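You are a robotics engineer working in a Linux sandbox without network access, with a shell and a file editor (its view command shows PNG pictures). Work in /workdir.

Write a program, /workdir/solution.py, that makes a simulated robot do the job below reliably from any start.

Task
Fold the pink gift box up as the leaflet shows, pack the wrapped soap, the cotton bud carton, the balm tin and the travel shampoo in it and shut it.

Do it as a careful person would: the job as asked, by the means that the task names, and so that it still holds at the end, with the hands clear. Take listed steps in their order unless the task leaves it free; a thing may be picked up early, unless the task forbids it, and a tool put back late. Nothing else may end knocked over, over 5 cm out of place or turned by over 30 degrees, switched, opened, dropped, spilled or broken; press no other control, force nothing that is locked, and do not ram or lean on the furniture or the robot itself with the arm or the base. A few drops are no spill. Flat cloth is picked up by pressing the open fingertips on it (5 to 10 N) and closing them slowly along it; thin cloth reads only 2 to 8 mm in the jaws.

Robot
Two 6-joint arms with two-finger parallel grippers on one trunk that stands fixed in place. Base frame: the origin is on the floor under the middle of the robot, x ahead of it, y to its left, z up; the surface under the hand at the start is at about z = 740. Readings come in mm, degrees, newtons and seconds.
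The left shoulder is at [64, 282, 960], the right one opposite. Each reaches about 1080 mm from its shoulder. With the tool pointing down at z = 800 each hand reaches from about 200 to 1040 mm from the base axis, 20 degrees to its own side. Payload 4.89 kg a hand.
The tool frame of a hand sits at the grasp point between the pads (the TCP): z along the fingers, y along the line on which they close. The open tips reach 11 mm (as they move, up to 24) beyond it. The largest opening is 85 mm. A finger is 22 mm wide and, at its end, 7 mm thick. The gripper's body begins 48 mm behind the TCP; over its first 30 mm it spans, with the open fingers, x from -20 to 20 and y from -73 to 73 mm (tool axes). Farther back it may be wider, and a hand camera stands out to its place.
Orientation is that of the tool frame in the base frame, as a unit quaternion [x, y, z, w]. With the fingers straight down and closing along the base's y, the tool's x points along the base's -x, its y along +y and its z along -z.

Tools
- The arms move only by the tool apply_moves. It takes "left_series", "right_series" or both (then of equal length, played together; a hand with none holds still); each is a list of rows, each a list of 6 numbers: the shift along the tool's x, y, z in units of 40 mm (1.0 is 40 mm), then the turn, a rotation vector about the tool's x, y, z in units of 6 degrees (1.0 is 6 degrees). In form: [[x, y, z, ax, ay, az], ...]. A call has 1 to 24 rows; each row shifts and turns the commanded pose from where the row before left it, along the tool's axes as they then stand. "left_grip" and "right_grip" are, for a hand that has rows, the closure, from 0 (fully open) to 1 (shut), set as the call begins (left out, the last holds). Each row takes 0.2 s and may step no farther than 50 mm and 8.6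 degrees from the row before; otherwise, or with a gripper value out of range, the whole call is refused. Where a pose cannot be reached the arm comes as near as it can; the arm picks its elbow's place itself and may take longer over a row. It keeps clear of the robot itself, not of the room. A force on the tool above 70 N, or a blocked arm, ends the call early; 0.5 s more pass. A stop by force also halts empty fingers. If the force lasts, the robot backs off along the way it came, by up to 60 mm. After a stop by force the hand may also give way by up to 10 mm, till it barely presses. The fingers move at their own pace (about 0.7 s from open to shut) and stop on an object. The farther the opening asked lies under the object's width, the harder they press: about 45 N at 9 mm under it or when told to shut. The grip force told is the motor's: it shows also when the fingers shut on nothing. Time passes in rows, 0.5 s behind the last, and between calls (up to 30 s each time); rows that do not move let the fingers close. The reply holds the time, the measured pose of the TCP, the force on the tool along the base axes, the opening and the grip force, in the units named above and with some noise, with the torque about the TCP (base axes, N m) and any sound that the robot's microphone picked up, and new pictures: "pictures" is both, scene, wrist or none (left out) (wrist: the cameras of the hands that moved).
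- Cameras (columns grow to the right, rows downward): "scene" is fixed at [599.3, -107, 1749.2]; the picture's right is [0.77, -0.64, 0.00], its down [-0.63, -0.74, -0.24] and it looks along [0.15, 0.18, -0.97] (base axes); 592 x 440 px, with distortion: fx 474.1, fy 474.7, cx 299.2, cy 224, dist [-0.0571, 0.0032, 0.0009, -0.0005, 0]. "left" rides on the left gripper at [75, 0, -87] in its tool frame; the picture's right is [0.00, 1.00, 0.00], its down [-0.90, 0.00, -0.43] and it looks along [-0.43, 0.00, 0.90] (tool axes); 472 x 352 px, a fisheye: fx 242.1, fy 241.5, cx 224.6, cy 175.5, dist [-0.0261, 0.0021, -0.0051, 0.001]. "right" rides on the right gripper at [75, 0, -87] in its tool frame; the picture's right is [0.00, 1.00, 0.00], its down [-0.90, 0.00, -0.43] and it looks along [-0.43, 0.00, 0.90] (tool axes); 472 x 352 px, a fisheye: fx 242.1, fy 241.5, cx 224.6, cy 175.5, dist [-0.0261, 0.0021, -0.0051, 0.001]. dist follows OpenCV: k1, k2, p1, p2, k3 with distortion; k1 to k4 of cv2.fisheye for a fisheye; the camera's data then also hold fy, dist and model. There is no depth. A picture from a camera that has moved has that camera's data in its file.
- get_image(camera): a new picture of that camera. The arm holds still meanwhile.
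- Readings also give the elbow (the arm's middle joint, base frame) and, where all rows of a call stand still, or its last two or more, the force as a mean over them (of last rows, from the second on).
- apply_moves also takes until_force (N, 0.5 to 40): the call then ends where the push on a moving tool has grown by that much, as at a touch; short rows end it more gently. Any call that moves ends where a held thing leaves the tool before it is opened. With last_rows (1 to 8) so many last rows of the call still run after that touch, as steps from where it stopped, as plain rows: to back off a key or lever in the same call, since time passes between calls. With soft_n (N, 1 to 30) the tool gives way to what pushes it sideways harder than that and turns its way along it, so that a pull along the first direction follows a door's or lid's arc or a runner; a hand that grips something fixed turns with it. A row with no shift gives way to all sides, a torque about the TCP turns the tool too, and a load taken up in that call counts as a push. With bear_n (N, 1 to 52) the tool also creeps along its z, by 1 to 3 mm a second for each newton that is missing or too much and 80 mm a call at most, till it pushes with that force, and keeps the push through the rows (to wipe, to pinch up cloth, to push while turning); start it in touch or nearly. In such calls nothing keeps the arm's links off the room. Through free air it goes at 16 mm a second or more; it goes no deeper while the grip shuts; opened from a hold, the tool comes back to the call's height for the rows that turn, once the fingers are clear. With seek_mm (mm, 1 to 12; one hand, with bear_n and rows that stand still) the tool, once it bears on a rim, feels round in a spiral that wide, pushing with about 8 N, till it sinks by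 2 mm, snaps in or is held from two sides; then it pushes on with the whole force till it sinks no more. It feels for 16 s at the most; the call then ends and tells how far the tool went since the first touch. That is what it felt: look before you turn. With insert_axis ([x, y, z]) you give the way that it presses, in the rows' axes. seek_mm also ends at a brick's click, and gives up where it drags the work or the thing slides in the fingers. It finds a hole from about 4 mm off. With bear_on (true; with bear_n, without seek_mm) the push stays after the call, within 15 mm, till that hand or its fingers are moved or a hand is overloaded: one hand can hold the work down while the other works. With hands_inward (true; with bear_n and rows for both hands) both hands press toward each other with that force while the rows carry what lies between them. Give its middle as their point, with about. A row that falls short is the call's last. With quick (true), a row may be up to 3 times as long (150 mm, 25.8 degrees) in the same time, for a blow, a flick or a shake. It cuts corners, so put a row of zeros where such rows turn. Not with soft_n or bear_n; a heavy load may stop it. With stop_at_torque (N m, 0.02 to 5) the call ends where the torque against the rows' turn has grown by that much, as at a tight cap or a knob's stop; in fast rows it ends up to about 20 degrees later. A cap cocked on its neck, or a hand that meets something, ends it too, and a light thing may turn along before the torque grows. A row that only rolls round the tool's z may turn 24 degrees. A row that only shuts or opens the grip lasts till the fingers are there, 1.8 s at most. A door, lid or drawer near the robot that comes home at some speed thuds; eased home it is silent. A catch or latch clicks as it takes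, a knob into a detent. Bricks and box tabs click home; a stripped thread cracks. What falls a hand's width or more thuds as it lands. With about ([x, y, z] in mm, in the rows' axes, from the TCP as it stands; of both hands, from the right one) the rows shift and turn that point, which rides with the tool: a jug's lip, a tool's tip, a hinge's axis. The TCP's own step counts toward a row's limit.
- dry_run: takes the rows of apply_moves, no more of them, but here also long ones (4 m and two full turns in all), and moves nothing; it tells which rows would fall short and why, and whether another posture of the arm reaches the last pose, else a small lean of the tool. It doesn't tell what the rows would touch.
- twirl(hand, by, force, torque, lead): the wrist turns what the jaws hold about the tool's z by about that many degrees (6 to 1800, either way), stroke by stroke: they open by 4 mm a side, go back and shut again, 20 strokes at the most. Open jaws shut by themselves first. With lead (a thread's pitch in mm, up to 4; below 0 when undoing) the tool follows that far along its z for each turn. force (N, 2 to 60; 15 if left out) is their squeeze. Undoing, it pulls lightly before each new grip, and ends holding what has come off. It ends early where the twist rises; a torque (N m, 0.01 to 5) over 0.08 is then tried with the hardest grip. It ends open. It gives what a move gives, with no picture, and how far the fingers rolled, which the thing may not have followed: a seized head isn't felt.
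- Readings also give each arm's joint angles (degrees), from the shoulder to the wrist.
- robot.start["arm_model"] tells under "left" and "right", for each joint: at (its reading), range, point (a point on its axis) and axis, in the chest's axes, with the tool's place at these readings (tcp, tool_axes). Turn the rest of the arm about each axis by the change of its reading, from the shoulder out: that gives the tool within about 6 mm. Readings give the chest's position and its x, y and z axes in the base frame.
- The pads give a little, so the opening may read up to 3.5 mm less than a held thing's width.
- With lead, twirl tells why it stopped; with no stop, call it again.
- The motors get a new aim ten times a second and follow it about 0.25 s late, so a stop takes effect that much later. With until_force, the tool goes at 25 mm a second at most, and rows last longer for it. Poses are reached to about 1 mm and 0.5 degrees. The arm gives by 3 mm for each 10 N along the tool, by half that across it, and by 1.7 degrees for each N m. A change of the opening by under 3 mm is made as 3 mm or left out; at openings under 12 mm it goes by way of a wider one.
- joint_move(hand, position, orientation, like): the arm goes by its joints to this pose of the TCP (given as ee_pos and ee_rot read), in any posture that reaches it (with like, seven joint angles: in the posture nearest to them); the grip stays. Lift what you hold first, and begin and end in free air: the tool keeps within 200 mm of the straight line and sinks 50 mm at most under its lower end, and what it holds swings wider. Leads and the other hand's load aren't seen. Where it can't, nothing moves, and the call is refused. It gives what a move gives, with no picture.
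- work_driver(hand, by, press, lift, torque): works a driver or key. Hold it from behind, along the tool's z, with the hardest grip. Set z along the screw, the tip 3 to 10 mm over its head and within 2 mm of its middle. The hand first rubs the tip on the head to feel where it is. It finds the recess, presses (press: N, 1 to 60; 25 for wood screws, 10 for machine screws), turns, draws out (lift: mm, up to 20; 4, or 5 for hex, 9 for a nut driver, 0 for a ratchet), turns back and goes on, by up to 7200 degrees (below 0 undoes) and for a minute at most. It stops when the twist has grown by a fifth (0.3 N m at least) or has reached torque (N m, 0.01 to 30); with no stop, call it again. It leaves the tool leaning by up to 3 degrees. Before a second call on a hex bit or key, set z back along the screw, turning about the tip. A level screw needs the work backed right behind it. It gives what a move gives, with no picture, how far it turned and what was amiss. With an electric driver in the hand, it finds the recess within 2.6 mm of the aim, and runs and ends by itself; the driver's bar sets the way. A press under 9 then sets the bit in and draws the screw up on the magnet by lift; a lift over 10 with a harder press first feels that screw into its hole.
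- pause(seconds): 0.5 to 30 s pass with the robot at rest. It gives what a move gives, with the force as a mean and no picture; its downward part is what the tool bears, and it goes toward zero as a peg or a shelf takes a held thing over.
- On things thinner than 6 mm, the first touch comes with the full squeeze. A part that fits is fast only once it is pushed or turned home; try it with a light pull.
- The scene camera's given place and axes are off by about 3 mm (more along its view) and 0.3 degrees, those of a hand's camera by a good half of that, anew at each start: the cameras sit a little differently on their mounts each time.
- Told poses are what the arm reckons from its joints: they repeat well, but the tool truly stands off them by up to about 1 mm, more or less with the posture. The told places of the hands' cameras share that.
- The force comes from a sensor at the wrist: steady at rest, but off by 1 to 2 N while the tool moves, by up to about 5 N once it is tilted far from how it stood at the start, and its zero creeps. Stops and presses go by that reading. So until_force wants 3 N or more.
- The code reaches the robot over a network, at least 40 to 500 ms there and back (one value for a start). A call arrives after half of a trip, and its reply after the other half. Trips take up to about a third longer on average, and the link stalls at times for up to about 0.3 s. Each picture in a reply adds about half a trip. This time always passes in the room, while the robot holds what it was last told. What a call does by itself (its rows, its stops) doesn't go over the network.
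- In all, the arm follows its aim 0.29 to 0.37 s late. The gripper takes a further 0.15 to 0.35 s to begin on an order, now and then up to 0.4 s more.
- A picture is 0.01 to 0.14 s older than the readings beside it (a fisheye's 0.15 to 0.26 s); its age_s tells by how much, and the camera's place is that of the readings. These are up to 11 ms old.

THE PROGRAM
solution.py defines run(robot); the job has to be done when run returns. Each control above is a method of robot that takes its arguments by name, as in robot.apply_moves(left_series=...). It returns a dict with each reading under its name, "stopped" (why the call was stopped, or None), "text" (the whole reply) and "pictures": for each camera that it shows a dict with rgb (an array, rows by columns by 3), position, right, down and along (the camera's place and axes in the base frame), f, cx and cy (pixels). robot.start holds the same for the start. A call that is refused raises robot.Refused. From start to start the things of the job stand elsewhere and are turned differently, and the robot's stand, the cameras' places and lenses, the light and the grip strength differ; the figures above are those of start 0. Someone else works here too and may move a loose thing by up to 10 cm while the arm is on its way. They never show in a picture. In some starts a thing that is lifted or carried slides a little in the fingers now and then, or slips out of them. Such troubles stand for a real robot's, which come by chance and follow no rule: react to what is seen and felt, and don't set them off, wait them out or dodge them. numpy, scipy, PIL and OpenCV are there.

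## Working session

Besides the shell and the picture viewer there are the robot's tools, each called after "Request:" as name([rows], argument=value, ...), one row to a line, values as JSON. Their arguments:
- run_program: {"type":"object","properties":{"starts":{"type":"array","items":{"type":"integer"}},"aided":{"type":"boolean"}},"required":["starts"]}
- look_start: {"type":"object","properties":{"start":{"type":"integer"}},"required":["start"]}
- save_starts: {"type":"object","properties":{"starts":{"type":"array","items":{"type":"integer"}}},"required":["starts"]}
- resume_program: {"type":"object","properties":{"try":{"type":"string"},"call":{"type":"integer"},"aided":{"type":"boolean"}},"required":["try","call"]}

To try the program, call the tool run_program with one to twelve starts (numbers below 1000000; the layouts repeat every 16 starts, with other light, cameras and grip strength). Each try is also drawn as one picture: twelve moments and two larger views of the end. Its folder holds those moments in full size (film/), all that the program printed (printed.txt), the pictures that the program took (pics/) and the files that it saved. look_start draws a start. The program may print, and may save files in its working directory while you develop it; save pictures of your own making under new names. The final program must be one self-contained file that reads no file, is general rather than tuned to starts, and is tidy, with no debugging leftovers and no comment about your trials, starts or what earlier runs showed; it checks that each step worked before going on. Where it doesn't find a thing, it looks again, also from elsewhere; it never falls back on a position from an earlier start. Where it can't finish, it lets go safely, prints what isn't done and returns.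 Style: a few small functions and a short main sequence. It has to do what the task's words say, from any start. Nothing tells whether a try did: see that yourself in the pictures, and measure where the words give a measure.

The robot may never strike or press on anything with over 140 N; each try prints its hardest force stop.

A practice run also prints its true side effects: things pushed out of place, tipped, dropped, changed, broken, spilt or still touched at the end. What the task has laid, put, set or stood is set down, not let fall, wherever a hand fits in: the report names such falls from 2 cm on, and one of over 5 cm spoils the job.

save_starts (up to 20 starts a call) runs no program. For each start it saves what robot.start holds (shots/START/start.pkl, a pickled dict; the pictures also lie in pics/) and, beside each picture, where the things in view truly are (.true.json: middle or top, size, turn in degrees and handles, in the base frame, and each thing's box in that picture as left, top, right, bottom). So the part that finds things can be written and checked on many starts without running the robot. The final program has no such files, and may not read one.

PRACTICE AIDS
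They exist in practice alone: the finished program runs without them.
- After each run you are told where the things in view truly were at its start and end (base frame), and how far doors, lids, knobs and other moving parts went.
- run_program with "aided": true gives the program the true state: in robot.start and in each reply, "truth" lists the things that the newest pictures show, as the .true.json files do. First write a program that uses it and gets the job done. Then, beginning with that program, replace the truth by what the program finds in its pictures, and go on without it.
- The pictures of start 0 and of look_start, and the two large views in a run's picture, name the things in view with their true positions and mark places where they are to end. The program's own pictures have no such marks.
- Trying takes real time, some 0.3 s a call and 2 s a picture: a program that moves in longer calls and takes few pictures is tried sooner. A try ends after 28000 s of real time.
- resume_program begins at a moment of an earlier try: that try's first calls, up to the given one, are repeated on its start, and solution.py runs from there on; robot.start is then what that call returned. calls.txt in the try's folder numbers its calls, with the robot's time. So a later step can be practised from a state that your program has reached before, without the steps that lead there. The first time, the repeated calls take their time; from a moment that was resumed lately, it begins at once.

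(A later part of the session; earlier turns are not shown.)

View /workdir/runs/034_start7/film.png

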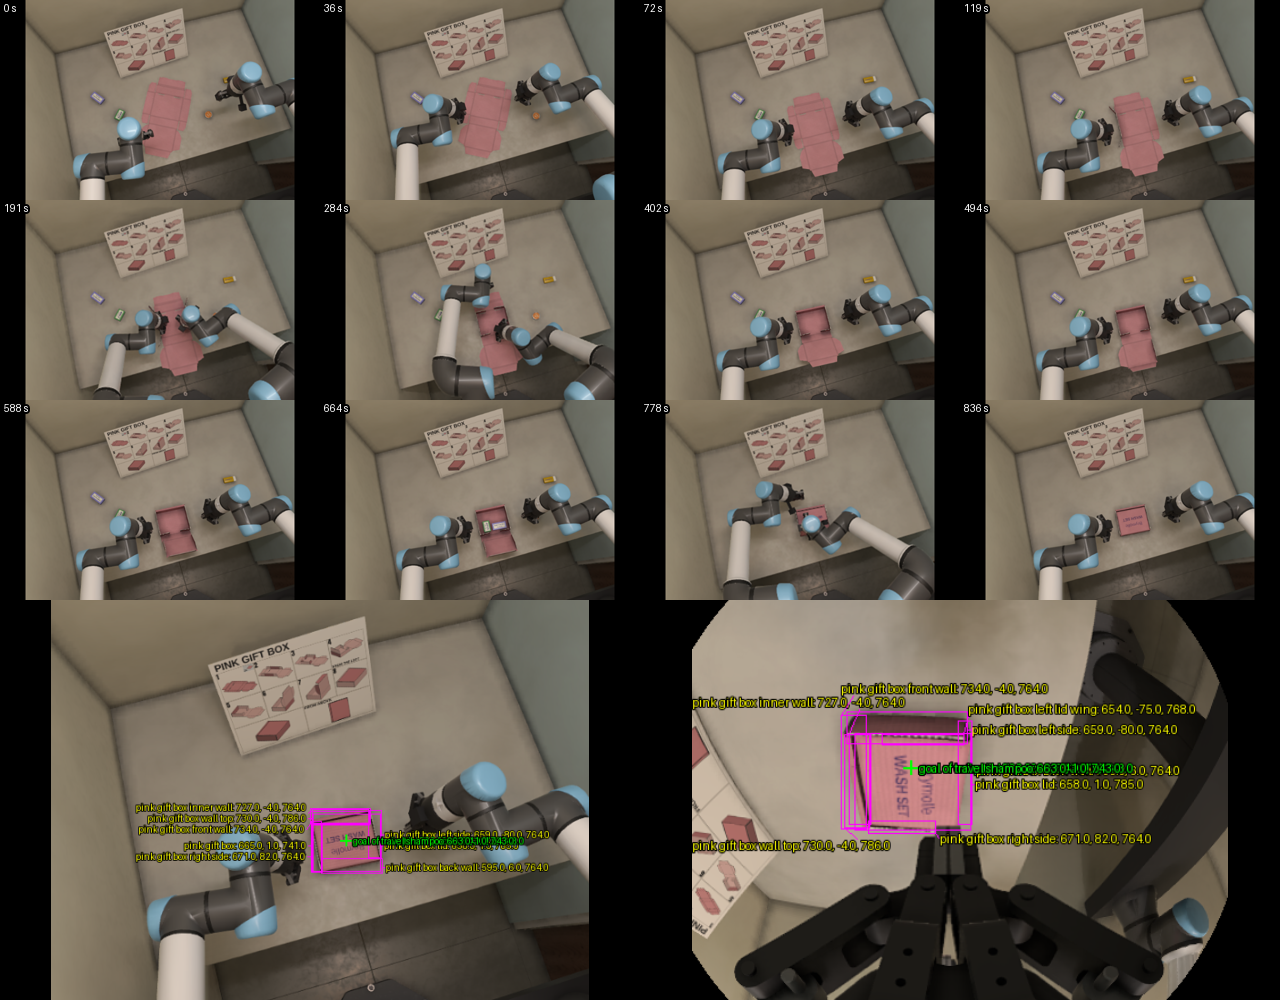

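```bash
cd /workdir && wc -l src/*.py && cat mk.sh S.sh && cat src/a_base.py
```

```text
  262 src/a_base.py
  175 src/b_see.py
  287 src/c_fold.py
  290 src/d_job.py
  121 src/dev.py
 1135 total
#!/bin/sh
# mk.sh [experiment file | final]
cd /workdir
if [ "$1" = final ]; then cat src/a_base.py src/b_see.py src/c_fold.py src/d_job.py > solution.py
else cat src/a_base.py src/b_see.py src/c_fold.py src/d_job.py src/dev.py $1 > solution.py; fi
python3 -m py_compile solution.py && wc -l solution.py
#!/bin/sh
# summary of a run: steps, anomalies, worst errors
n=${1:-$(ls runs | tail -1 | cut -c1-3)}
for d in runs/${n}*; do python3 - $d <<'PY'
import sys,re
d=sys.argv[1]; L=open(d+'/log.txt').read().split('\n'); sq=lambda t: re.sub(r'\s+',' ',t).replace('[ ','[').replace(' ]',']').replace('. ',' ').strip()
steps=[]; odd=[]; worst=[0,0,0]; inside=''; ang=[]
for l in L:
    m=re.match(r'\[(\d+)\] > (\w+) ?(.*)',l)
    if m: steps.append((m[2].replace('fold_','').replace('raise_','')+(m[3].split()[-1][:4] if m[3] else ''), m[1])); continue
    m=re.search(r'err\[(.*?)\](.*)',l)
    if m:
        e=[abs(float(x)) for x in m[1].split()]; worst=[max(a,b) for a,b in zip(worst,e)] if 'watch' in l else worst
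        if steps and steps[-1][0] not in('drag',): ang+=[f'{k}{b}' for k,a,b in re.findall(r'(\S+)=(-?\d+)/(-?\d+)',m[2]) if a!='0' and k in('s+','s-','front','flap','w+','w-','lid')]
        continue
    if 'inside' in l: inside=sq(l); continue
    m=re.search(r'see (.*?) base(\d+) (None|\[.*?\]) (.*)',l)
    if m:
        if m[3]=='None' or max(abs(float(x)) for x in m[3][1:-1].split()[:2])>(11 if 'trav' in l else 7) or (m[4]!='None' and int(re.search(r', (\d+)\)',m[4])[1])>4): odd.append(sq(l))
        continue
    if l.strip() and 'click, click' not in l and not l.startswith(('mount','real')) and 'left the tool' not in l or 'INTERR' in l: odd.append(sq(l)[:230])
print('==',d[5:],sq(L[0]).split('station')[-1].split(']')[0]+']','err',worst,L[-2]); print(' '.join(f'{a}@{b}' for a,b in steps)); print(' '.join(ang)); print(inside); print('\n'.join(odd[:14])) if odd else 0
print(open(d+'/printed.txt').read().strip().split('\n')[-1][:150])
PY
done
"""Folds the pink gift box as the leaflet shows, packs the four gifts in it and shuts it.

Units are mm, degrees and newtons. The box frame has its origin on the table under the middle of
the base panel, Y toward the lid and Z up; side +1 lies at +X. The box is worked at a station by
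the table's near edge with its lid toward the robot, so that a finger can get under the lid.
Card springs back, so each crease is bent past the angle that it is to keep.
"""
import re
from collections import namedtuple
from contextlib import suppress
from itertools import product, takewhile

import cv2
import numpy as np
from scipy.optimize import minimize
from scipy.spatial.transform import Rotation

TABLE = 740
HANDS = ('left', 'right')
HAND_AT = {1: 'left', -1: 'right'}
UP = np.array([0., 0., 1.])
CAMERA_MOUNT = np.array([75., 0., -87.])
CLEAR = 125       # fingertip height for moves over the open tray
HALF_CARD = 1.45  # half the card's thickness
HALF_FINGER = 11  # half a finger's width


class Unfinished(Exception):
    """The job cannot be carried on."""


class Interrupted(Unfinished):
    """A move did not end as planned; the step may be tried again."""


# ---------------------------------------------------------------- geometry

def vec(*values):
    return np.array(values, float)


def cs(angle):
    return vec(np.cos(np.radians(angle)), np.sin(np.radians(angle)))


def wrap(angle, period=360):
    return (angle + period / 2) % period - period / 2


def turn(axis, angle):
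    return cv2.Rodrigues(np.radians(angle) * np.asarray(axis, float))[0]


def hand(camera, lean=0, toward=None):
    """Fingers down, the camera at this azimuth, the wrist leaning toward an azimuth."""
    toward = camera if toward is None else toward
    return turn([*cs(toward + 90), 0], lean) @ turn(UP, camera) @ np.diag([1., -1., -1.])


def reach(opening):
    """How far the fingertips stand beyond the tool's centre point."""
    return np.interp(opening, (0, 17, 43, 64, 85), (23.8, 24.3, 22.1, 18.2, 10.9))


def over(pose, height):
    """The same pose with shut fingertips at this height above the table."""
    return vec(*pose[0][:2], TABLE + reach(0) + height), pose[1]


def raised(pose, by):
    return pose[0] + UP * by, pose[1]


class Frame:
    """A place on the table, turned about the vertical."""

    def __init__(self, x, y, yaw):
        self.xy, self.yaw = vec(x, y), yaw
        self.origin, self.axes = vec(x, y, TABLE), turn(UP, yaw)

    def world(self, points):
        return self.origin + np.asarray(points, float) @ self.axes.T

    def local(self, points):
        return (points - self.origin) @ self.axes

    def tip(self, point, attitude, opening=0):
        """The tool pose that puts the middle of the fingertips at a point of this frame."""
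        return self.world(point - attitude[:, 2] * reach(opening)), self.axes @ attitude


WORLD = Frame(0, 0, 0)


def panel(parent, pivot, crease, outline):
    corners = np.array(outline, float)
    rim = np.linspace(corners, np.roll(corners, -1, 0), 3, endpoint=False, axis=1).reshape(-1, 2)
    faces = [np.column_stack([rim, np.full(len(rim), z)]) for z in (0, 2 * HALF_CARD)]
    return parent, vec(*pivot, HALF_CARD), vec(*crease, 0), np.array(faces)


def strip(half, near, far):
    return [(-half, near), (half, near), (half, far), (-half, far)]


def side_panels(s):
    def mirror(*outline):
        return [(s * x, y) for x, y in outline]

    def ear(e, end):
        return panel(('side', s), (0, 66 * e), (e, 0), mirror(
            (83.5, 66 * e), (124.5, 66 * e), (124.5, (end - 20) * e), (113.5, end * e), (83.5, end * e)))

    return {
        ('side', s): panel('base', (81.5 * s, 0), (0, -s),
                           mirror((81.5, -66), (126.5, -66), (126.5, 66), (81.5, 66))),
        ('back ear', s): ear(1, 118.5),
        ('front ear', s): ear(-1, 123.5),
        ('wing', s): panel('lid', (77 * s, 0), (0, -s),
                           mirror((77, 120), (88, 124), (100, 137), (113.3, 161), (113.3, 221), (77, 235))),
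    }


PANELS = {
    'base': panel(None, (0, 0), (1, 0), strip(81.5, -69.2, 69.1)),
    'front': panel('base', (0, -69.2), (-1, 0), strip(81.5, -69.2, -114.2)),
    'rim': panel('front', (0, -114.2), (-1, 0), strip(78, -114.2, -121.1)),
    'inner': panel('rim', (0, -121.1), (-1, 0), strip(78, -121.1, -164.5)),
    'back': panel('base', (0, 69.1), (1, 0), strip(81.5, 69.1, 114.1)),
    'lid': panel('back', (0, 114.1), (1, 0), strip(77, 114.1, 242.1)),
    'flap': panel('lid', (0, 242.1), (1, 0), [(71.5, 242.1), (60, 279), (-60, 279), (-71.5, 242.1)]),
    **side_panels(1), **side_panels(-1),
}


class Box(Frame):
    """The box's place and the angles of its creases."""

    def __init__(self, x, y, yaw, angles=None):
        super().__init__(x, y, yaw)
        self.angles = {**dict.fromkeys(PANELS, 0), **(angles or {})}

    def faces(self):
        """The outlines of both faces of every panel, in the robot's frame."""
        placed, outlines = {None: (self.axes, self.origin)}, []
        for name, (parent, pivot, crease, faces) in PANELS.items():
            axes, origin = placed[parent]
            bent = axes @ turn(crease, self.angles[name])
            placed[name] = bent, origin + (axes - bent) @ pivot
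            outlines.extend(faces @ bent.T + placed[name][1])
        return outlines


# ---------------------------------------------------------------- arms

class Arms:
    """Leads the hands through tool poses (position, axes) given in the robot's frame."""

    def __init__(self, robot):
        self.robot, self.reply = robot, robot.start
        self.aim = {h: self.pose(h) for h in HANDS}
        self.mount = dict.fromkeys(HANDS, CAMERA_MOUNT)
        self.carrying = None

    def pose(self, h):
        return np.array(self.reply[h + '_ee_pos']), Rotation.from_quat(self.reply[h + '_ee_rot']).as_matrix()

    def force(self, h):
        return np.array(self.reply[h + '_contact_force'])

    def opening(self, h):
        return self.reply[h + '_gripper_width']

    def grips(self, h):
        return self.reply[h + '_grasp_force'] > 2

    def pause(self, seconds):
        self.reply = self.robot.pause(seconds=seconds)

    def cut(self, ways, mm):
        """Cuts the hands' ways, side by side, into steps that are short enough for a row."""
        at, steps = self.aim, []
        for i in range(max(map(len, ways.values()))):
            to = {h: way[min(i, len(way) - 1)] for h, way in ways.items()}
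            shift = {h: to[h][0] - at[h][0] for h in ways}
            spin = {h: Rotation.from_matrix(at[h][1].T @ to[h][1]).as_rotvec(degrees=True) for h in ways}
            size = max(max(np.linalg.norm(shift[h]) / mm, np.linalg.norm(spin[h]) / 7) for h in ways)
            count = max(1, int(np.ceil(size - 1e-6)))
            steps += [{h: (at[h][0] + shift[h] * k / count, at[h][1] @ turn(spin[h], k / count)) for h in ways}
                      for k in range(1, count + 1)]
            at = to
        return steps

    def rows(self, h, steps):
        poses = [self.aim[h]] + [step[h] for step in steps]
        return [[*map(float, axes.T @ (q - p) / 40),
                 *map(float, Rotation.from_matrix(axes.T @ later).as_rotvec(degrees=True) / 6)]
                for (p, axes), (q, later) in zip(poses, poses[1:])]

    def go(self, ways, mm=40, opening=None, **options):
        """Moves each hand through its pose or list of poses. Tells whether a touch ended the move."""
        ways = {h: [way] if isinstance(way, tuple) else way for h, way in ways.items()}
        if opening is not None:
            options.update({h + '_grip': float(1 - opening / 85) for h in ways})
        steps = self.cut(ways, mm)
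        for first in range(0, len(steps), 24):
            part = steps[first:first + 24]
            self.reply = self.robot.apply_moves(**{h + '_series': self.rows(h, part) for h in ways}, **options)
            self.aim = {**self.aim, **part[-1]}
            stop = self.reply['stopped']
            if not stop and all(np.linalg.norm(self.pose(h)[0] - self.aim[h][0]) < 25 for h in ways):
                continue
            self.aim.update({h: self.pose(h) for h in ways})
            lost = re.search(r'row (\d+).*left the tool', stop or '')
            if lost and not self.carrying:
                rest = steps[first + int(lost[1]) - 1:]
                return self.go({h: [step[h] for step in rest] for h in ways}, mm, **options)
            if stop and 'as was asked' in stop:
                return True
            raise Interrupted(stop or 'a hand could not reach its place')
        return False

    def rise(self, *hands, height=CLEAR):
        """Lifts hands straight up into free air, where they stand exactly at their aim."""
        self.go({h: over(self.aim[h], height) for h in hands})
        for h in hands:
            if np.linalg.norm(self.pose(h)[0] - self.aim[h][0]) > 1.8:
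                self.aim[h] = self.pose(h)

    def touch(self, h, pose, depth=10):
        """Feels downward for what lies at about this pose."""
        self.go({h: raised(pose, min(55, self.aim[h][0][2] - pose[0][2]))})
        if self.go({h: raised(pose, 6)}, mm=5, until_force=12):
            raise Interrupted('a finger met something on its way down')
        if not self.go({h: raised(pose, -depth)}, mm=1.5, until_force=4):
            raise Interrupted('a finger found nothing to press on')

    def hold(self, h, pose, force):
        """Presses down at this pose and keeps pressing while the other hand works."""
        self.touch(h, pose)
        self.go({h: [raised(self.aim[h], -force / 3.5)] * 4}, mm=5, bear_n=force, bear_on=True,
                insert_axis=(self.aim[h][1].T @ -UP).tolist())

    def let_go(self):
        """Sets down a gift that is still carried and frees fingers that still pinch the card."""
        for h in HANDS:
            if self.grips(h) and self.opening(h) > 5:
                if self.carrying == h:
                    self.go({h: over(self.aim[h], 0)}, mm=5, until_force=4)
                self.go({h: self.aim[h]}, opening=min(85, self.opening(h) + 10))
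        self.carrying = None

    def look(self, *hands):
        """Views from the cameras of these hands, once they are at rest."""
        self.pause(.5)
        return [View({**self.picture(h), 'position': self.pose(h)[0] + self.pose(h)[1] @ self.mount[h]})
                for h in hands]

    def picture(self, camera):
        return self.robot.get_image(camera=camera)['pictures'][camera]
```

```bash
cd /workdir && cat src/b_see.py
```

```text
# ---------------------------------------------------------------- seeing

# hue, tint: the range of hues and the least strength of its colour. coloured: the length of the
# coloured part, which the shampoo's cap may lengthen at either end. drop, home: where it is lowered into the tray and where it is set down.
Gift = namedtuple('Gift', 'length width height coloured hue tint lengthwise drop home')
GIFTS = {
    'wrapped soap': Gift(62, 40, 19, 62, (130, 190), .12, 90, (30, 10), (37, 24)),
    'cotton bud carton': Gift(76, 38, 18, 76, (252, 290), .15, 0, (-29, 12), (-29, 36)),
    'balm tin': Gift(41, 41, 18, 41, (48, 71), .35, 90, (5, -28), (37, -31.5)),
    'travel shampoo': Gift(84, 34, 19, 56, (73, 95), .35, 0, (-32, -20), (-28, -19)),
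}


class View:
    """A picture whose redness, yellowness and lightness are measured against the table's."""

    def __init__(self, picture):
        self.camera = picture
        smooth = cv2.GaussianBlur(picture['rgb'].astype(np.float32), (0, 0), .7)
        r, g, b = np.log(smooth + 4).transpose(2, 0, 1)
        self.colour = np.dstack([r - g, (r + g) / 2 - b, (r + g + b) / 3])
        ground = self.from_above(0, np.arange(450, 950, 10), np.arange(-480, 480, 10)).reshape(-1, 3)
        ground = ground[ground[:, 2] > np.nanpercentile(ground[:, 2], 80) - .5]
        self.colour -= np.median(ground[ground[:, 0] < np.percentile(ground[:, 0], 25) + .1], axis=0)
        pink = pinkness(self.colour) * np.clip(self.colour[..., 2] + 1.3, .25, 1)
        self.pink = cv2.resize(pink, None, fx=2, fy=2)

    def project(self, points):
        c = self.camera
        x, y, z = ((points - np.array(c['position'])) @ np.array(c[k]) for k in ('right', 'down', 'along'))
        k = c.get('dist', np.zeros(5))
        if c.get('model') == 'fisheye':
            r = np.hypot(x, y) + 1e-9
            t = np.minimum(np.arctan2(r, z), 1.5)
            scale = t * np.polyval([*k[3::-1], 1], t * t) / r
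            u, v = x * scale, y * scale
        else:
            x, y = (np.clip(a / np.maximum(z, 1), -1.6, 1.6) for a in (x, y))
            r2 = x * x + y * y
            scale = np.polyval([k[4], k[1], k[0], 1], r2)
            u = x * scale + 2 * k[2] * x * y + k[3] * (r2 + 2 * x * x)
            v = y * scale + 2 * k[3] * x * y + k[2] * (r2 + 2 * y * y)
        return np.stack([c['cx'] + c['f'] * u, c['cy'] + c.get('fy', c['f']) * v], -1)

    def from_above(self, height, xs, ys):
        """The colours on a level grid: rows by y, columns by x, nan outside the picture."""
        grid = np.dstack(np.broadcast_arrays(xs[None], ys[:, None], TABLE + height))
        return cv2.remap(self.colour, self.project(grid).astype(np.float32), None, cv2.INTER_LINEAR,
                         borderValue=(np.nan,) * 3)

    def cover(self, outlines):
        """How much more pink than other colour lies within these outlines."""
        mask = np.zeros(self.pink.shape, np.uint8)
        pixels = np.round((self.project(np.vstack(outlines)) * 2 + .5) * 16).astype(np.int32)
        for polygon in np.split(pixels, np.cumsum([len(o) for o in outlines])[:-1]):
            cv2.fillPoly(mask, [polygon], 1, shift=4)
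        return cv2.mean(self.pink, mask)[0] * cv2.countNonZero(mask)


def pinkness(colour):
    """From -1 for any other colour to 1 for the card's."""
    return np.clip((colour[..., 0] - np.maximum(colour[..., 1], .14)) / .1, -1, 1)


def true_mount(view, pose):
    """Where a hand's camera really sits, from where it sees the corners of the open fingertips."""
    def dark_run(x, y):
        points = np.dstack(np.broadcast_arrays(x, y, reach(85))) @ pose[1].T + pose[0]
        light = cv2.remap(view.colour[..., 2], view.project(points).astype(np.float32), None, cv2.INTER_LINEAR)
        rise = np.maximum(np.diff(np.exp(light).mean(axis=1)), 1e-6)
        return np.average(run[1:, 0] - .125, weights=rise ** 3)

    run = np.arange(0, 16, .25)[:, None]
    x = np.mean([dark_run(run, s * np.arange(46, 50)) for s in (1, -1)])
    one, other = (50 - dark_run(x - np.arange(4, 8), s * (50 - run)) for s in (1, -1))
    seen, real = vec(x, (one - other) / 2, reach(85)), vec(9.3, 0, reach(85))
    mount = real - (seen - CAMERA_MOUNT) * 84.8 / (one + other)
    return mount if np.linalg.norm(mount - CAMERA_MOUNT) < 10 else CAMERA_MOUNT


def covered(views, box):
    outlines = box.faces()
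    return sum(view.cover(outlines) for view in views)


def fit_box(views, guess, creases=(), stride=16):
    """Moves the box, and bends these creases, till its outline covers the pink best."""
    def model(values):
        return Box(values[0], values[1], values[2] / 3, {**guess.angles, **dict(zip(creases, values[3:]))})

    def misfit(values):
        return 2 * np.abs(values - start)[3:].sum() - covered(views, model(values))

    values = start = vec(*guess.xy, guess.yaw * 3, *(guess.angles[name] for name in creases))
    for size in (stride, 4):
        simplex = values + size * np.eye(len(start) + 1, len(start), -1)
        best = minimize(misfit, values, method='Nelder-Mead',
                        options={'initial_simplex': simplex, 'xatol': size / 16, 'fatol': np.inf})
        values = best.x
    return best.fun, model(values)


def refind_box(views, guess, creases=()):
    """Fits the box from the best of the places to which it may have been moved."""
    places = product(*(middle + np.arange(-105, 106, 35) for middle in guess.xy), guess.yaw + vec(-25, 0, 25))
    best = max((Box(*place, guess.angles) for place in places), key=lambda box: covered(views, box))
    return fit_box(views, best, creases)


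def find_blank(views):
    """The flat blank, wherever it lies and however it is turned."""
    xs, ys = np.arange(100, 1200, 5), np.arange(-600, 600, 5)
    pink = np.any([pinkness(view.from_above(3, xs, ys)) > 0 for view in views], axis=0)
    depth = cv2.distanceTransform(pink.astype(np.uint8), cv2.DIST_L2, 3) * 5
    if depth.max() < 60:
        return None
    rows, columns = np.nonzero(depth > 45)
    middle = vec(xs[columns].mean(), ys[rows].mean())
    guesses = [Box(*middle - 50 * cs(yaw + 90), yaw) for yaw in range(0, 360, 15)]
    guesses.sort(key=lambda box: -covered(views, box))
    return min((fit_box(views, box) for box in guesses[:4]), key=lambda fit: fit[0])[1]


def find_table_edge(views):
    """The x at which the dark floor gives way to the table."""
    xs, ys = np.arange(150, 620.), np.arange(-400, 400, 4)
    length = 0
    for view in views:
        colour = view.from_above(0, xs, ys)
        near, far = colour[:, :-8], colour[:, 8:]
        step = far[..., 2] - near[..., 2]
        length += 4 * np.where((step > .3) & (far[..., 2] > -.6) & (far[..., 0] < .14), step, 0).sum(axis=0)
    return xs[4:-4][length > .7 * length.max()].mean() if length.max() > 80 else None


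def gift_outlines(view, gift, xs, ys, base):
    """Outlines on the grid of the patches that have this gift's colour and could be its footprint."""
    def patches(height):
        colour = view.from_above(height, xs, ys)
        hue = np.degrees(np.arctan2(colour[..., 1], colour[..., 0])) % 360
        strong = np.hypot(colour[..., 0], colour[..., 1]) > gift.tint * np.exp(np.maximum(-.9 - colour[..., 2], 0))
        mask = (strong & (hue > gift.hue[0]) & (hue < gift.hue[1])).astype(np.uint8)
        mask = cv2.morphologyEx(mask, cv2.MORPH_CLOSE, np.ones((7, 7)))
        for contour in cv2.findContours(mask, cv2.RETR_EXTERNAL, cv2.CHAIN_APPROX_SIMPLE)[0]:
            cv2.fillConvexPoly(mask, cv2.convexHull(contour), 1)
        return mask

    mask = patches(base + gift.height)
    if gift.length > gift.width:
        mask &= patches(base)
    return cv2.findContours(mask, cv2.RETR_EXTERNAL, cv2.CHAIN_APPROX_SIMPLE)[0]


def sightings(view, gift, xs, ys, base):
    """Places where the view shows this gift, each with a measure of doubt."""
    cell = xs[1] - xs[0]
    for contour in gift_outlines(view, gift, xs, ys, base):
        (column, row), sides, yaw = cv2.minAreaRect(contour)
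        width, length = (np.sort(sides) + 1) * cell
        wrong = np.hypot(length - gift.coloured, width - gift.width)
        if wrong < 16:
            place = Frame(xs[0] + column * cell, ys[0] + row * cell, yaw + 90 * (sides[0] < sides[1]))
            yield wrong + np.linalg.norm(place.origin - view.camera['position']) / 40, place


def find_gift(views, name, near=None, radius=150, base=0):
    """The gift's place, sought near a point or else on the whole table, or None."""
    if near is None:
        xs, ys = np.arange(250, 1150, 2), np.arange(-580, 580, 2)
    else:
        xs, ys = (middle + np.arange(-radius, radius) for middle in near)
    found = [s for view in views for s in sightings(view, GIFTS[name], xs, ys, base)]
    return min(found, key=lambda s: s[0])[1] if found else None
```

```bash
cd /workdir && cat src/c_fold.py
```

```text
# ---------------------------------------------------------------- folding

class Crease:
    """A fold line of the flat card: a point on it, the azimuth of the free edge and its distance."""

    def __init__(self, x, y, azimuth, length):
        self.at, self.out, self.length = vec(x, y, 0), vec(*cs(azimuth), 0), length

    def point(self, u, z):
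        return self.at + self.out * u + UP * z


def outward(s):
    return 90 - 90 * s


def on_face(radius, angle):
    """The point (out, up) on the outer face of a panel that stands at this angle."""
    return radius * cs(angle) + HALF_CARD * (cs(angle - 90) + (0, 1))


def feel_edge(arms, box, h, crease, attitude, level, floor=0):
    """Feels for a panel's free edge. Returns the pose that puts the finger's face at (out, up)."""
    def finger(u, z):
        return box.tip(crease.point(u, z), attitude)

    arms.go({h: finger(crease.length + 19, level)})
    if not arms.go({h: finger(crease.length, level)}, mm=1.5, until_force=3.5):
        raise Interrupted('a finger missed the edge of the card')
    offset = (arms.aim[h][0] - finger(crease.length, 0)[0]) @ box.axes @ crease.out
    return lambda u, z: finger(u + offset, z + floor)


def arc(face, radius, top):
    return [face(*radius * cs(a)) for a in np.linspace(0, top, int(top / 4) + 1)]


def prise(arms, box, h, crease, attitude, top, angle, push):
    """Bends a flat panel up by friction at its edge, so that the edge then stays off the table."""
    length = crease.length
    beside = box.tip(crease.point(length + 19, 2), attitude)
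    if angle > 20:
        arms.go({h: beside}, mm=20)
        return lambda u, z: box.tip(crease.point(u + HALF_FINGER, z), attitude)
    arms.touch(h, beside, 7)
    floor = arms.aim[h][0][2] - beside[0][2] + 2
    for radius in length - push - vec(0, 1.5, 3):
        face = feel_edge(arms, box, h, crease, attitude, floor + 1.2, floor)
        free = arms.force(h)
        bite = [face(length + 3, 0), face(length + 2, -1)] + [face(radius, -1)] * 2
        arms.go({h: bite + arc(face, radius, top)[1:]}, mm=3 + length / 50)
        caught = (arms.force(h) - free) @ box.axes @ crease.out > 3
        back = arc(face, length - 2.7, top)[:1:-1] if caught else [face(length + 6, 20)]
        arms.go({h: back + [face(length + 4, length / 8), face(length + 4, 0)]}, mm=8)
        if caught:
            return face
    raise Interrupted('the card slipped off the finger')


def fold_panel(arms, box, name, crease):
    """Folds a side or a wing right over and lets it spring back upright."""
    h, length = HAND_AT[name[1]], crease.length
    top = np.degrees(np.arcsin(17 / length))
    face = prise(arms, box, h, crease, hand(outward(name[1])), top, box.angles[name], 8.5)
    slope = [cs(a) * (length - 3.5, length) - (0, .13 * length) for a in np.linspace(7, 62, 10)]
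    arms.go({h: [face(u, max(z, 0)) for u, z in slope]}, mm=5)
    arms.go({h: [face(*on_face(.76 * length, a)) for a in np.linspace(90, 161, 6)]}, mm=6)
    arms.pause(8)
    back = [face(*on_face(.76 * length, a)) for a in np.linspace(161, 90, 4)]
    arms.go({h: back + [face(.6 * length, .76 * length)]}, mm=10)


def hold_base(arms, box, s, force):
    """The hand of side s gets ready while the other one presses the base down."""
    holder = box.tip(vec(-42 * s, 0, 6), hand(outward(-s), 20))
    arms.go({HAND_AT[s]: box.tip(vec(145 * s, 0, CLEAR), hand(outward(s))), HAND_AT[-s]: over(holder, CLEAR)},
            opening=0)
    arms.hold(HAND_AT[-s], holder, force)


def fold_side(arms, box, s):
    hold_base(arms, box, s, 47)
    fold_panel(arms, box, ('side', s), Crease(81.5 * s, 0, outward(s), 45))


def sweep_ear(arms, box, s, e, top, dwell):
    """Sweeps the back (e = 1) or front (e = -1) ear of an upright side inward."""
    h, attitude = HAND_AT[s], hand(outward(s) - 40 * s * e)

    def behind(angle, gap=0):
        cos, sin = cs(angle)
        normal = vec(s * cos, e * sin, 0)
        finger = np.abs(normal @ attitude[:, :2]) @ (HALF_FINGER, 8)
        on_ear = vec(81.5 * s - 38 * s * sin, 66 * e + 38 * e * cos, 16)
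        return box.tip(on_ear + normal * (HALF_CARD + gap + finger), attitude)

    arms.go({h: [over(behind(-45, 20), 75), behind(-45, 20)]})
    arms.go({h: [behind(a, max(0, 4 - a / 4)) for a in np.linspace(-45, top, 14)]}, mm=14)
    arms.pause(dwell)
    arms.go({h: [behind(a) for a in np.linspace(top, 70, 5)] + [behind(55, 12), over(behind(55, 12), 75)]}, mm=25)


def fold_ears(arms, box, s):
    hold_base(arms, box, s, 32)
    for name, e, top, dwell in (('back ear', 1, 165, 8), ('front ear', -1, 150, 4)):
        if box.angles[name, s] < 60:
            sweep_ear(arms, box, s, e, top, dwell)
    nudge = ((30, 75), (30, 28), (0, 28), (0, 28), (20, 28))
    arms.go({HAND_AT[s]: [box.tip(vec(s * (92.5 + u), 0, z), hand(outward(s))) for u, z in nudge]}, mm=25)


FRONT = Crease(15, -69.2, -90, 94.6)


def hold_for_front(arms, box, attitude):
    holder = box.tip(vec(-8, 35, 6), hand(150, 25, 125))
    arms.go({'left': box.tip(FRONT.point(113, CLEAR), attitude), 'right': over(holder, CLEAR)}, opening=0)
    arms.hold('right', holder, 32)


def raise_front(arms, box):
    hold_for_front(arms, box, hand(90))
    face = prise(arms, box, 'left', FRONT, hand(90), 30, 2 * box.angles['front'], 5.5)
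    arms.go({'left': arc(face, 90, 55)}, mm=6)
    arms.go({'left': [face(30, 76), face(-4, 76)]}, mm=7)
    arms.pause(5)
    arms.go({'left': [face(30, 72), face(80, 60)]}, mm=15)


def roll_front(arms, box):
    """Rolls the inner wall over the ears, pinches it to the front wall and presses its tabs home."""
    def outer(u, z, opening):
        return box.tip(FRONT.point(u - opening / 2, z), hand(0), opening)

    def inner(*places):
        return [outer(u + 34, z, 34) for u, z in places]

    hold_for_front(arms, box, hand(0))
    arms.go({'left': inner((88, 100), (88, 58))}, opening=34)
    over_top = ((33, 72), (8, 80), (-6, 78), (-17, 69)) if box.angles['rim'] < 30 else ((20, 58), (-5, 60))
    arms.go({'left': inner((64, 58), *over_top, (-23, 58), (-24, 49))}, mm=6)
    if arms.go({'left': inner((-25, 40), (-25, 30), (-24, 14))}, mm=5, until_force=25):
        if arms.aim['left'][0][2] > outer(0, 24, 34)[0][2]:
            raise Interrupted('the inner wall is stuck')
    arms.go({'left': [outer(HALF_CARD, 14, 24)] * 2}, opening=22)
    lifting = ((14, 22), (15, 20), (16, 18), (17, 15), (18, 12), (20, 10), (20, 10))
    arms.go({'left': [outer(HALF_CARD, z, opening) for z, opening in lifting]}, opening=6)
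    for z in range(22, 32, 2):
        arms.go({'left': [outer(HALF_CARD, z, 10)] * 3})
        if arms.opening('left') < 11.5:
            break
    arms.go({'left': [outer(HALF_CARD, z, 10) for z in (14, 11, 8, 8)]}, opening=2)
    arms.go({'left': arms.aim['left']}, opening=24)
    arms.rise('left', height=80)
    rim = box.tip(vec(0, -65, 50), hand(0))
    arms.go({'left': [over(rim, 80)] * 3}, opening=0)
    arms.hold('left', rim, 30)


def hold_tray(arms, box, s, waiting):
    """The hand of side s presses the base down while the other one goes to its waiting poses."""
    holder = box.tip(vec(30 * s, 0, 6), hand(90 - 135 * s, 25))
    arms.go({HAND_AT[s]: over(holder, CLEAR), HAND_AT[-s]: waiting}, opening=0)
    arms.hold(HAND_AT[s], holder, 25)


def raise_back(arms, box):
    """A leaning finger under the overhanging edge of the lid swings back wall and lid up."""
    winged = box.angles['wing', -1] > 45
    edge, radii = (78.5, (163, 160)) if winged else (70.5, (175, 190))
    attitude = hand(0, 33, 180)

    def under(angle, out=0):
        u, z = on_face(np.interp(angle, (0, 90), radii), angle)
        overlap = np.interp(angle, (0, 90), (20, 30))
        return box.tip(vec(-edge - out, 77.1 + u, z) + attitude @ (-HALF_FINGER, 0, overlap), attitude)

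    hold_tray(arms, box, 1, [box.tip(vec(-160, 140, 190), hand(90)), over(under(0, 35), CLEAR)])
    arms.go({'right': [under(-2, 35), under(-2)]}, mm=25)
    arms.go({'right': [under(a) for a in np.linspace(0, 45, 10)]}, mm=20)
    arms.go({'right': [under(a) for a in np.linspace(50, 96, 10)]}, mm=25)
    if winged:
        arms.pause(8)
    away = [under(25, 45), over(under(25, 45), 190), box.tip(vec(-160, 140, 190), hand(90))]
    arms.go({'right': [under(a) for a in np.linspace(85, 25, 7)] + away})


def lid_holder(box, s):
    return box.tip(vec(-20 * s, 167, 9), hand(outward(-s), 30, 90 + 110 * s))


def fold_flap(arms, box):
    """Presses the lid flat and folds the flap only part way: its spring is what holds the lid shut."""
    attitude, flap = hand(90, 20, 180), Crease(20, 242.1, 90, 37)
    hold_tray(arms, box, -1, over(lid_holder(box, -1), 175))
    arms.hold('left', lid_holder(box, -1), 38)
    arms.rise('right', height=170)
    arms.go({'right': [box.tip(point, attitude) for point in (vec(-120, 280, 170), flap.point(57, 60))]})
    face = feel_edge(arms, box, 'right', flap, attitude, -8)
    arms.go({'right': [face(*cs(a) * (32.5, 37) - (0, 8)) for a in np.linspace(0, 62, 11)]}, mm=5)
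    arms.go({'right': face(*on_face(25, 100))}, mm=6)
    arms.go({'right': [face(42, 28), face(42, 70)]}, mm=15)
    arms.go({'right': box.tip(vec(-125, 280, 70), hand(150))})


def fold_wing(arms, box, s):
    wing, holder = Crease(77 * s, 167, outward(s), 36.3), lid_holder(box, s)
    arms.go({HAND_AT[s]: box.tip(wing.point(55, CLEAR), hand(outward(s))), HAND_AT[-s]: over(holder, CLEAR)},
            opening=0)
    arms.hold(HAND_AT[-s], holder, 47)
    fold_panel(arms, box, ('wing', s), wing)


# ---------------------------------------------------------------- shutting

SHUT_AT = 35      # X at which both hands work on the lid
SHUT_OPENING = 78
TUCKING = hand(90, 35, 0)


def pusher(box, u, z, roll=90, lean=0):
    """Shut fingers behind the back wall's crease, pushing forward."""
    return box.tip(vec(SHUT_AT, 69.1 + u + np.interp(roll, (90, 135, 180), (11, 13, 8)), z), hand(roll, lean, 90))


def on_lid(box, ajar, radius, roll, lean):
    return pusher(box, *on_face(radius, 180 - ajar) + (0, 45 - 8 * cs(lean)[1]), roll, lean)


def straddle(box, y, z, lean):
    """Open fingers, the rear one at (y, z) behind the back wall and the front one on the lid."""
    y, z = (y, z) + cs(180 - lean) * SHUT_OPENING / 2
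    return box.tip(vec(SHUT_AT, y, z), hand(180, lean, 90), SHUT_OPENING)


def cage(box, ajar, y=70):
    return straddle(box, y, 37, ajar + np.degrees(np.arcsin(11 * cs(ajar)[0] / SHUT_OPENING)))


def tucker(box, y, z):
    return box.tip(vec(SHUT_AT - 6.5, y - HALF_FINGER, z + 4.6), TUCKING)


def on_flap(box, ajar, bend):
    return tucker(box, *(69.1, 45) + 128 * cs(180 - ajar) + on_face(27, 180 - ajar + bend))


def bring_lid_over(arms, box):
    """The left hand holds the tray's corner while the right one swings the lid forward and cages it."""
    corner = box.tip(vec(64, -66, 52), TUCKING)
    arms.go({'left': over(corner, 150), 'right': [box.tip(vec(-130, 234, 200), hand(110)), pusher(box, 165, 200)]},
            opening=0)
    arms.hold('left', corner, 22)
    swing = [pusher(box, *172 * cs(a) - (0, 13)) for a in np.linspace(35, 90, 10)]
    arms.go({'right': [pusher(box, 165, 85)] + swing}, mm=25)
    keys = [*np.linspace((90, 110, 90, 0), (65, 100, 90, 0), 4), *np.linspace((60, 95, 105, 4), (36, 72, 180, 26), 7)]
    arms.go({'right': [on_lid(box, *key) for key in keys]}, mm=14)
    arms.go({'right': [straddle(box, 80, 58, 26)] * 2}, mm=8, opening=SHUT_OPENING)
    arms.go({'right': [cage(box, 30, 80), cage(box, 30, 72)]}, mm=8)


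def tuck_flap(arms, box):
    """The left hand tucks the flap in behind the front wall while the right one lowers the lid."""
    arms.go({'left': [raised(arms.aim['left'], 12), box.tip(vec(85, -110, 70), TUCKING)]})
    arms.rise('left')
    arms.go({'left': tucker(box, -72, 125), 'right': cage(box, 30)})
    way = {ajar: on_flap(box, ajar, bend) for ajar, bend in ((30, 40), (29, 55), (27, 70), (24, 85), (21, 100))}
    way.update({ajar: tucker(box, y, z) for ajar, y, z in ((19, -52.5, 62), (16, -54, 57), (13, -56, 54), (9, -59, 54))})
    arms.go({'left': list(way.values()), 'right': [cage(box, ajar) for ajar in way]}, mm=5)
    arms.go({'left': [tucker(box, -80, 62), tucker(box, -100, 110)]}, mm=15)


def shut(arms, box):
    """Shuts the lid; one that only stands ajar is just pressed down."""
    if box.angles['back'] + box.angles['lid'] < 162:
        bring_lid_over(arms, box)
        tuck_flap(arms, box)
    else:
        arms.go({'left': stand_by(1), 'right': raised(cage(box, 18, 80), 60)}, opening=SHUT_OPENING)
        arms.go({'right': [cage(box, 18, 80), cage(box, 14)]}, mm=8)
    arms.go({'right': cage(box, 3)}, mm=5)
    arms.go({'right': cage(box, -1)}, mm=5, until_force=15)
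    arms.pause(8)
    position, axes = arms.aim['right']
    arms.go({'right': (position + box.axes @ (0, 8, 12), axes)}, mm=3)
```

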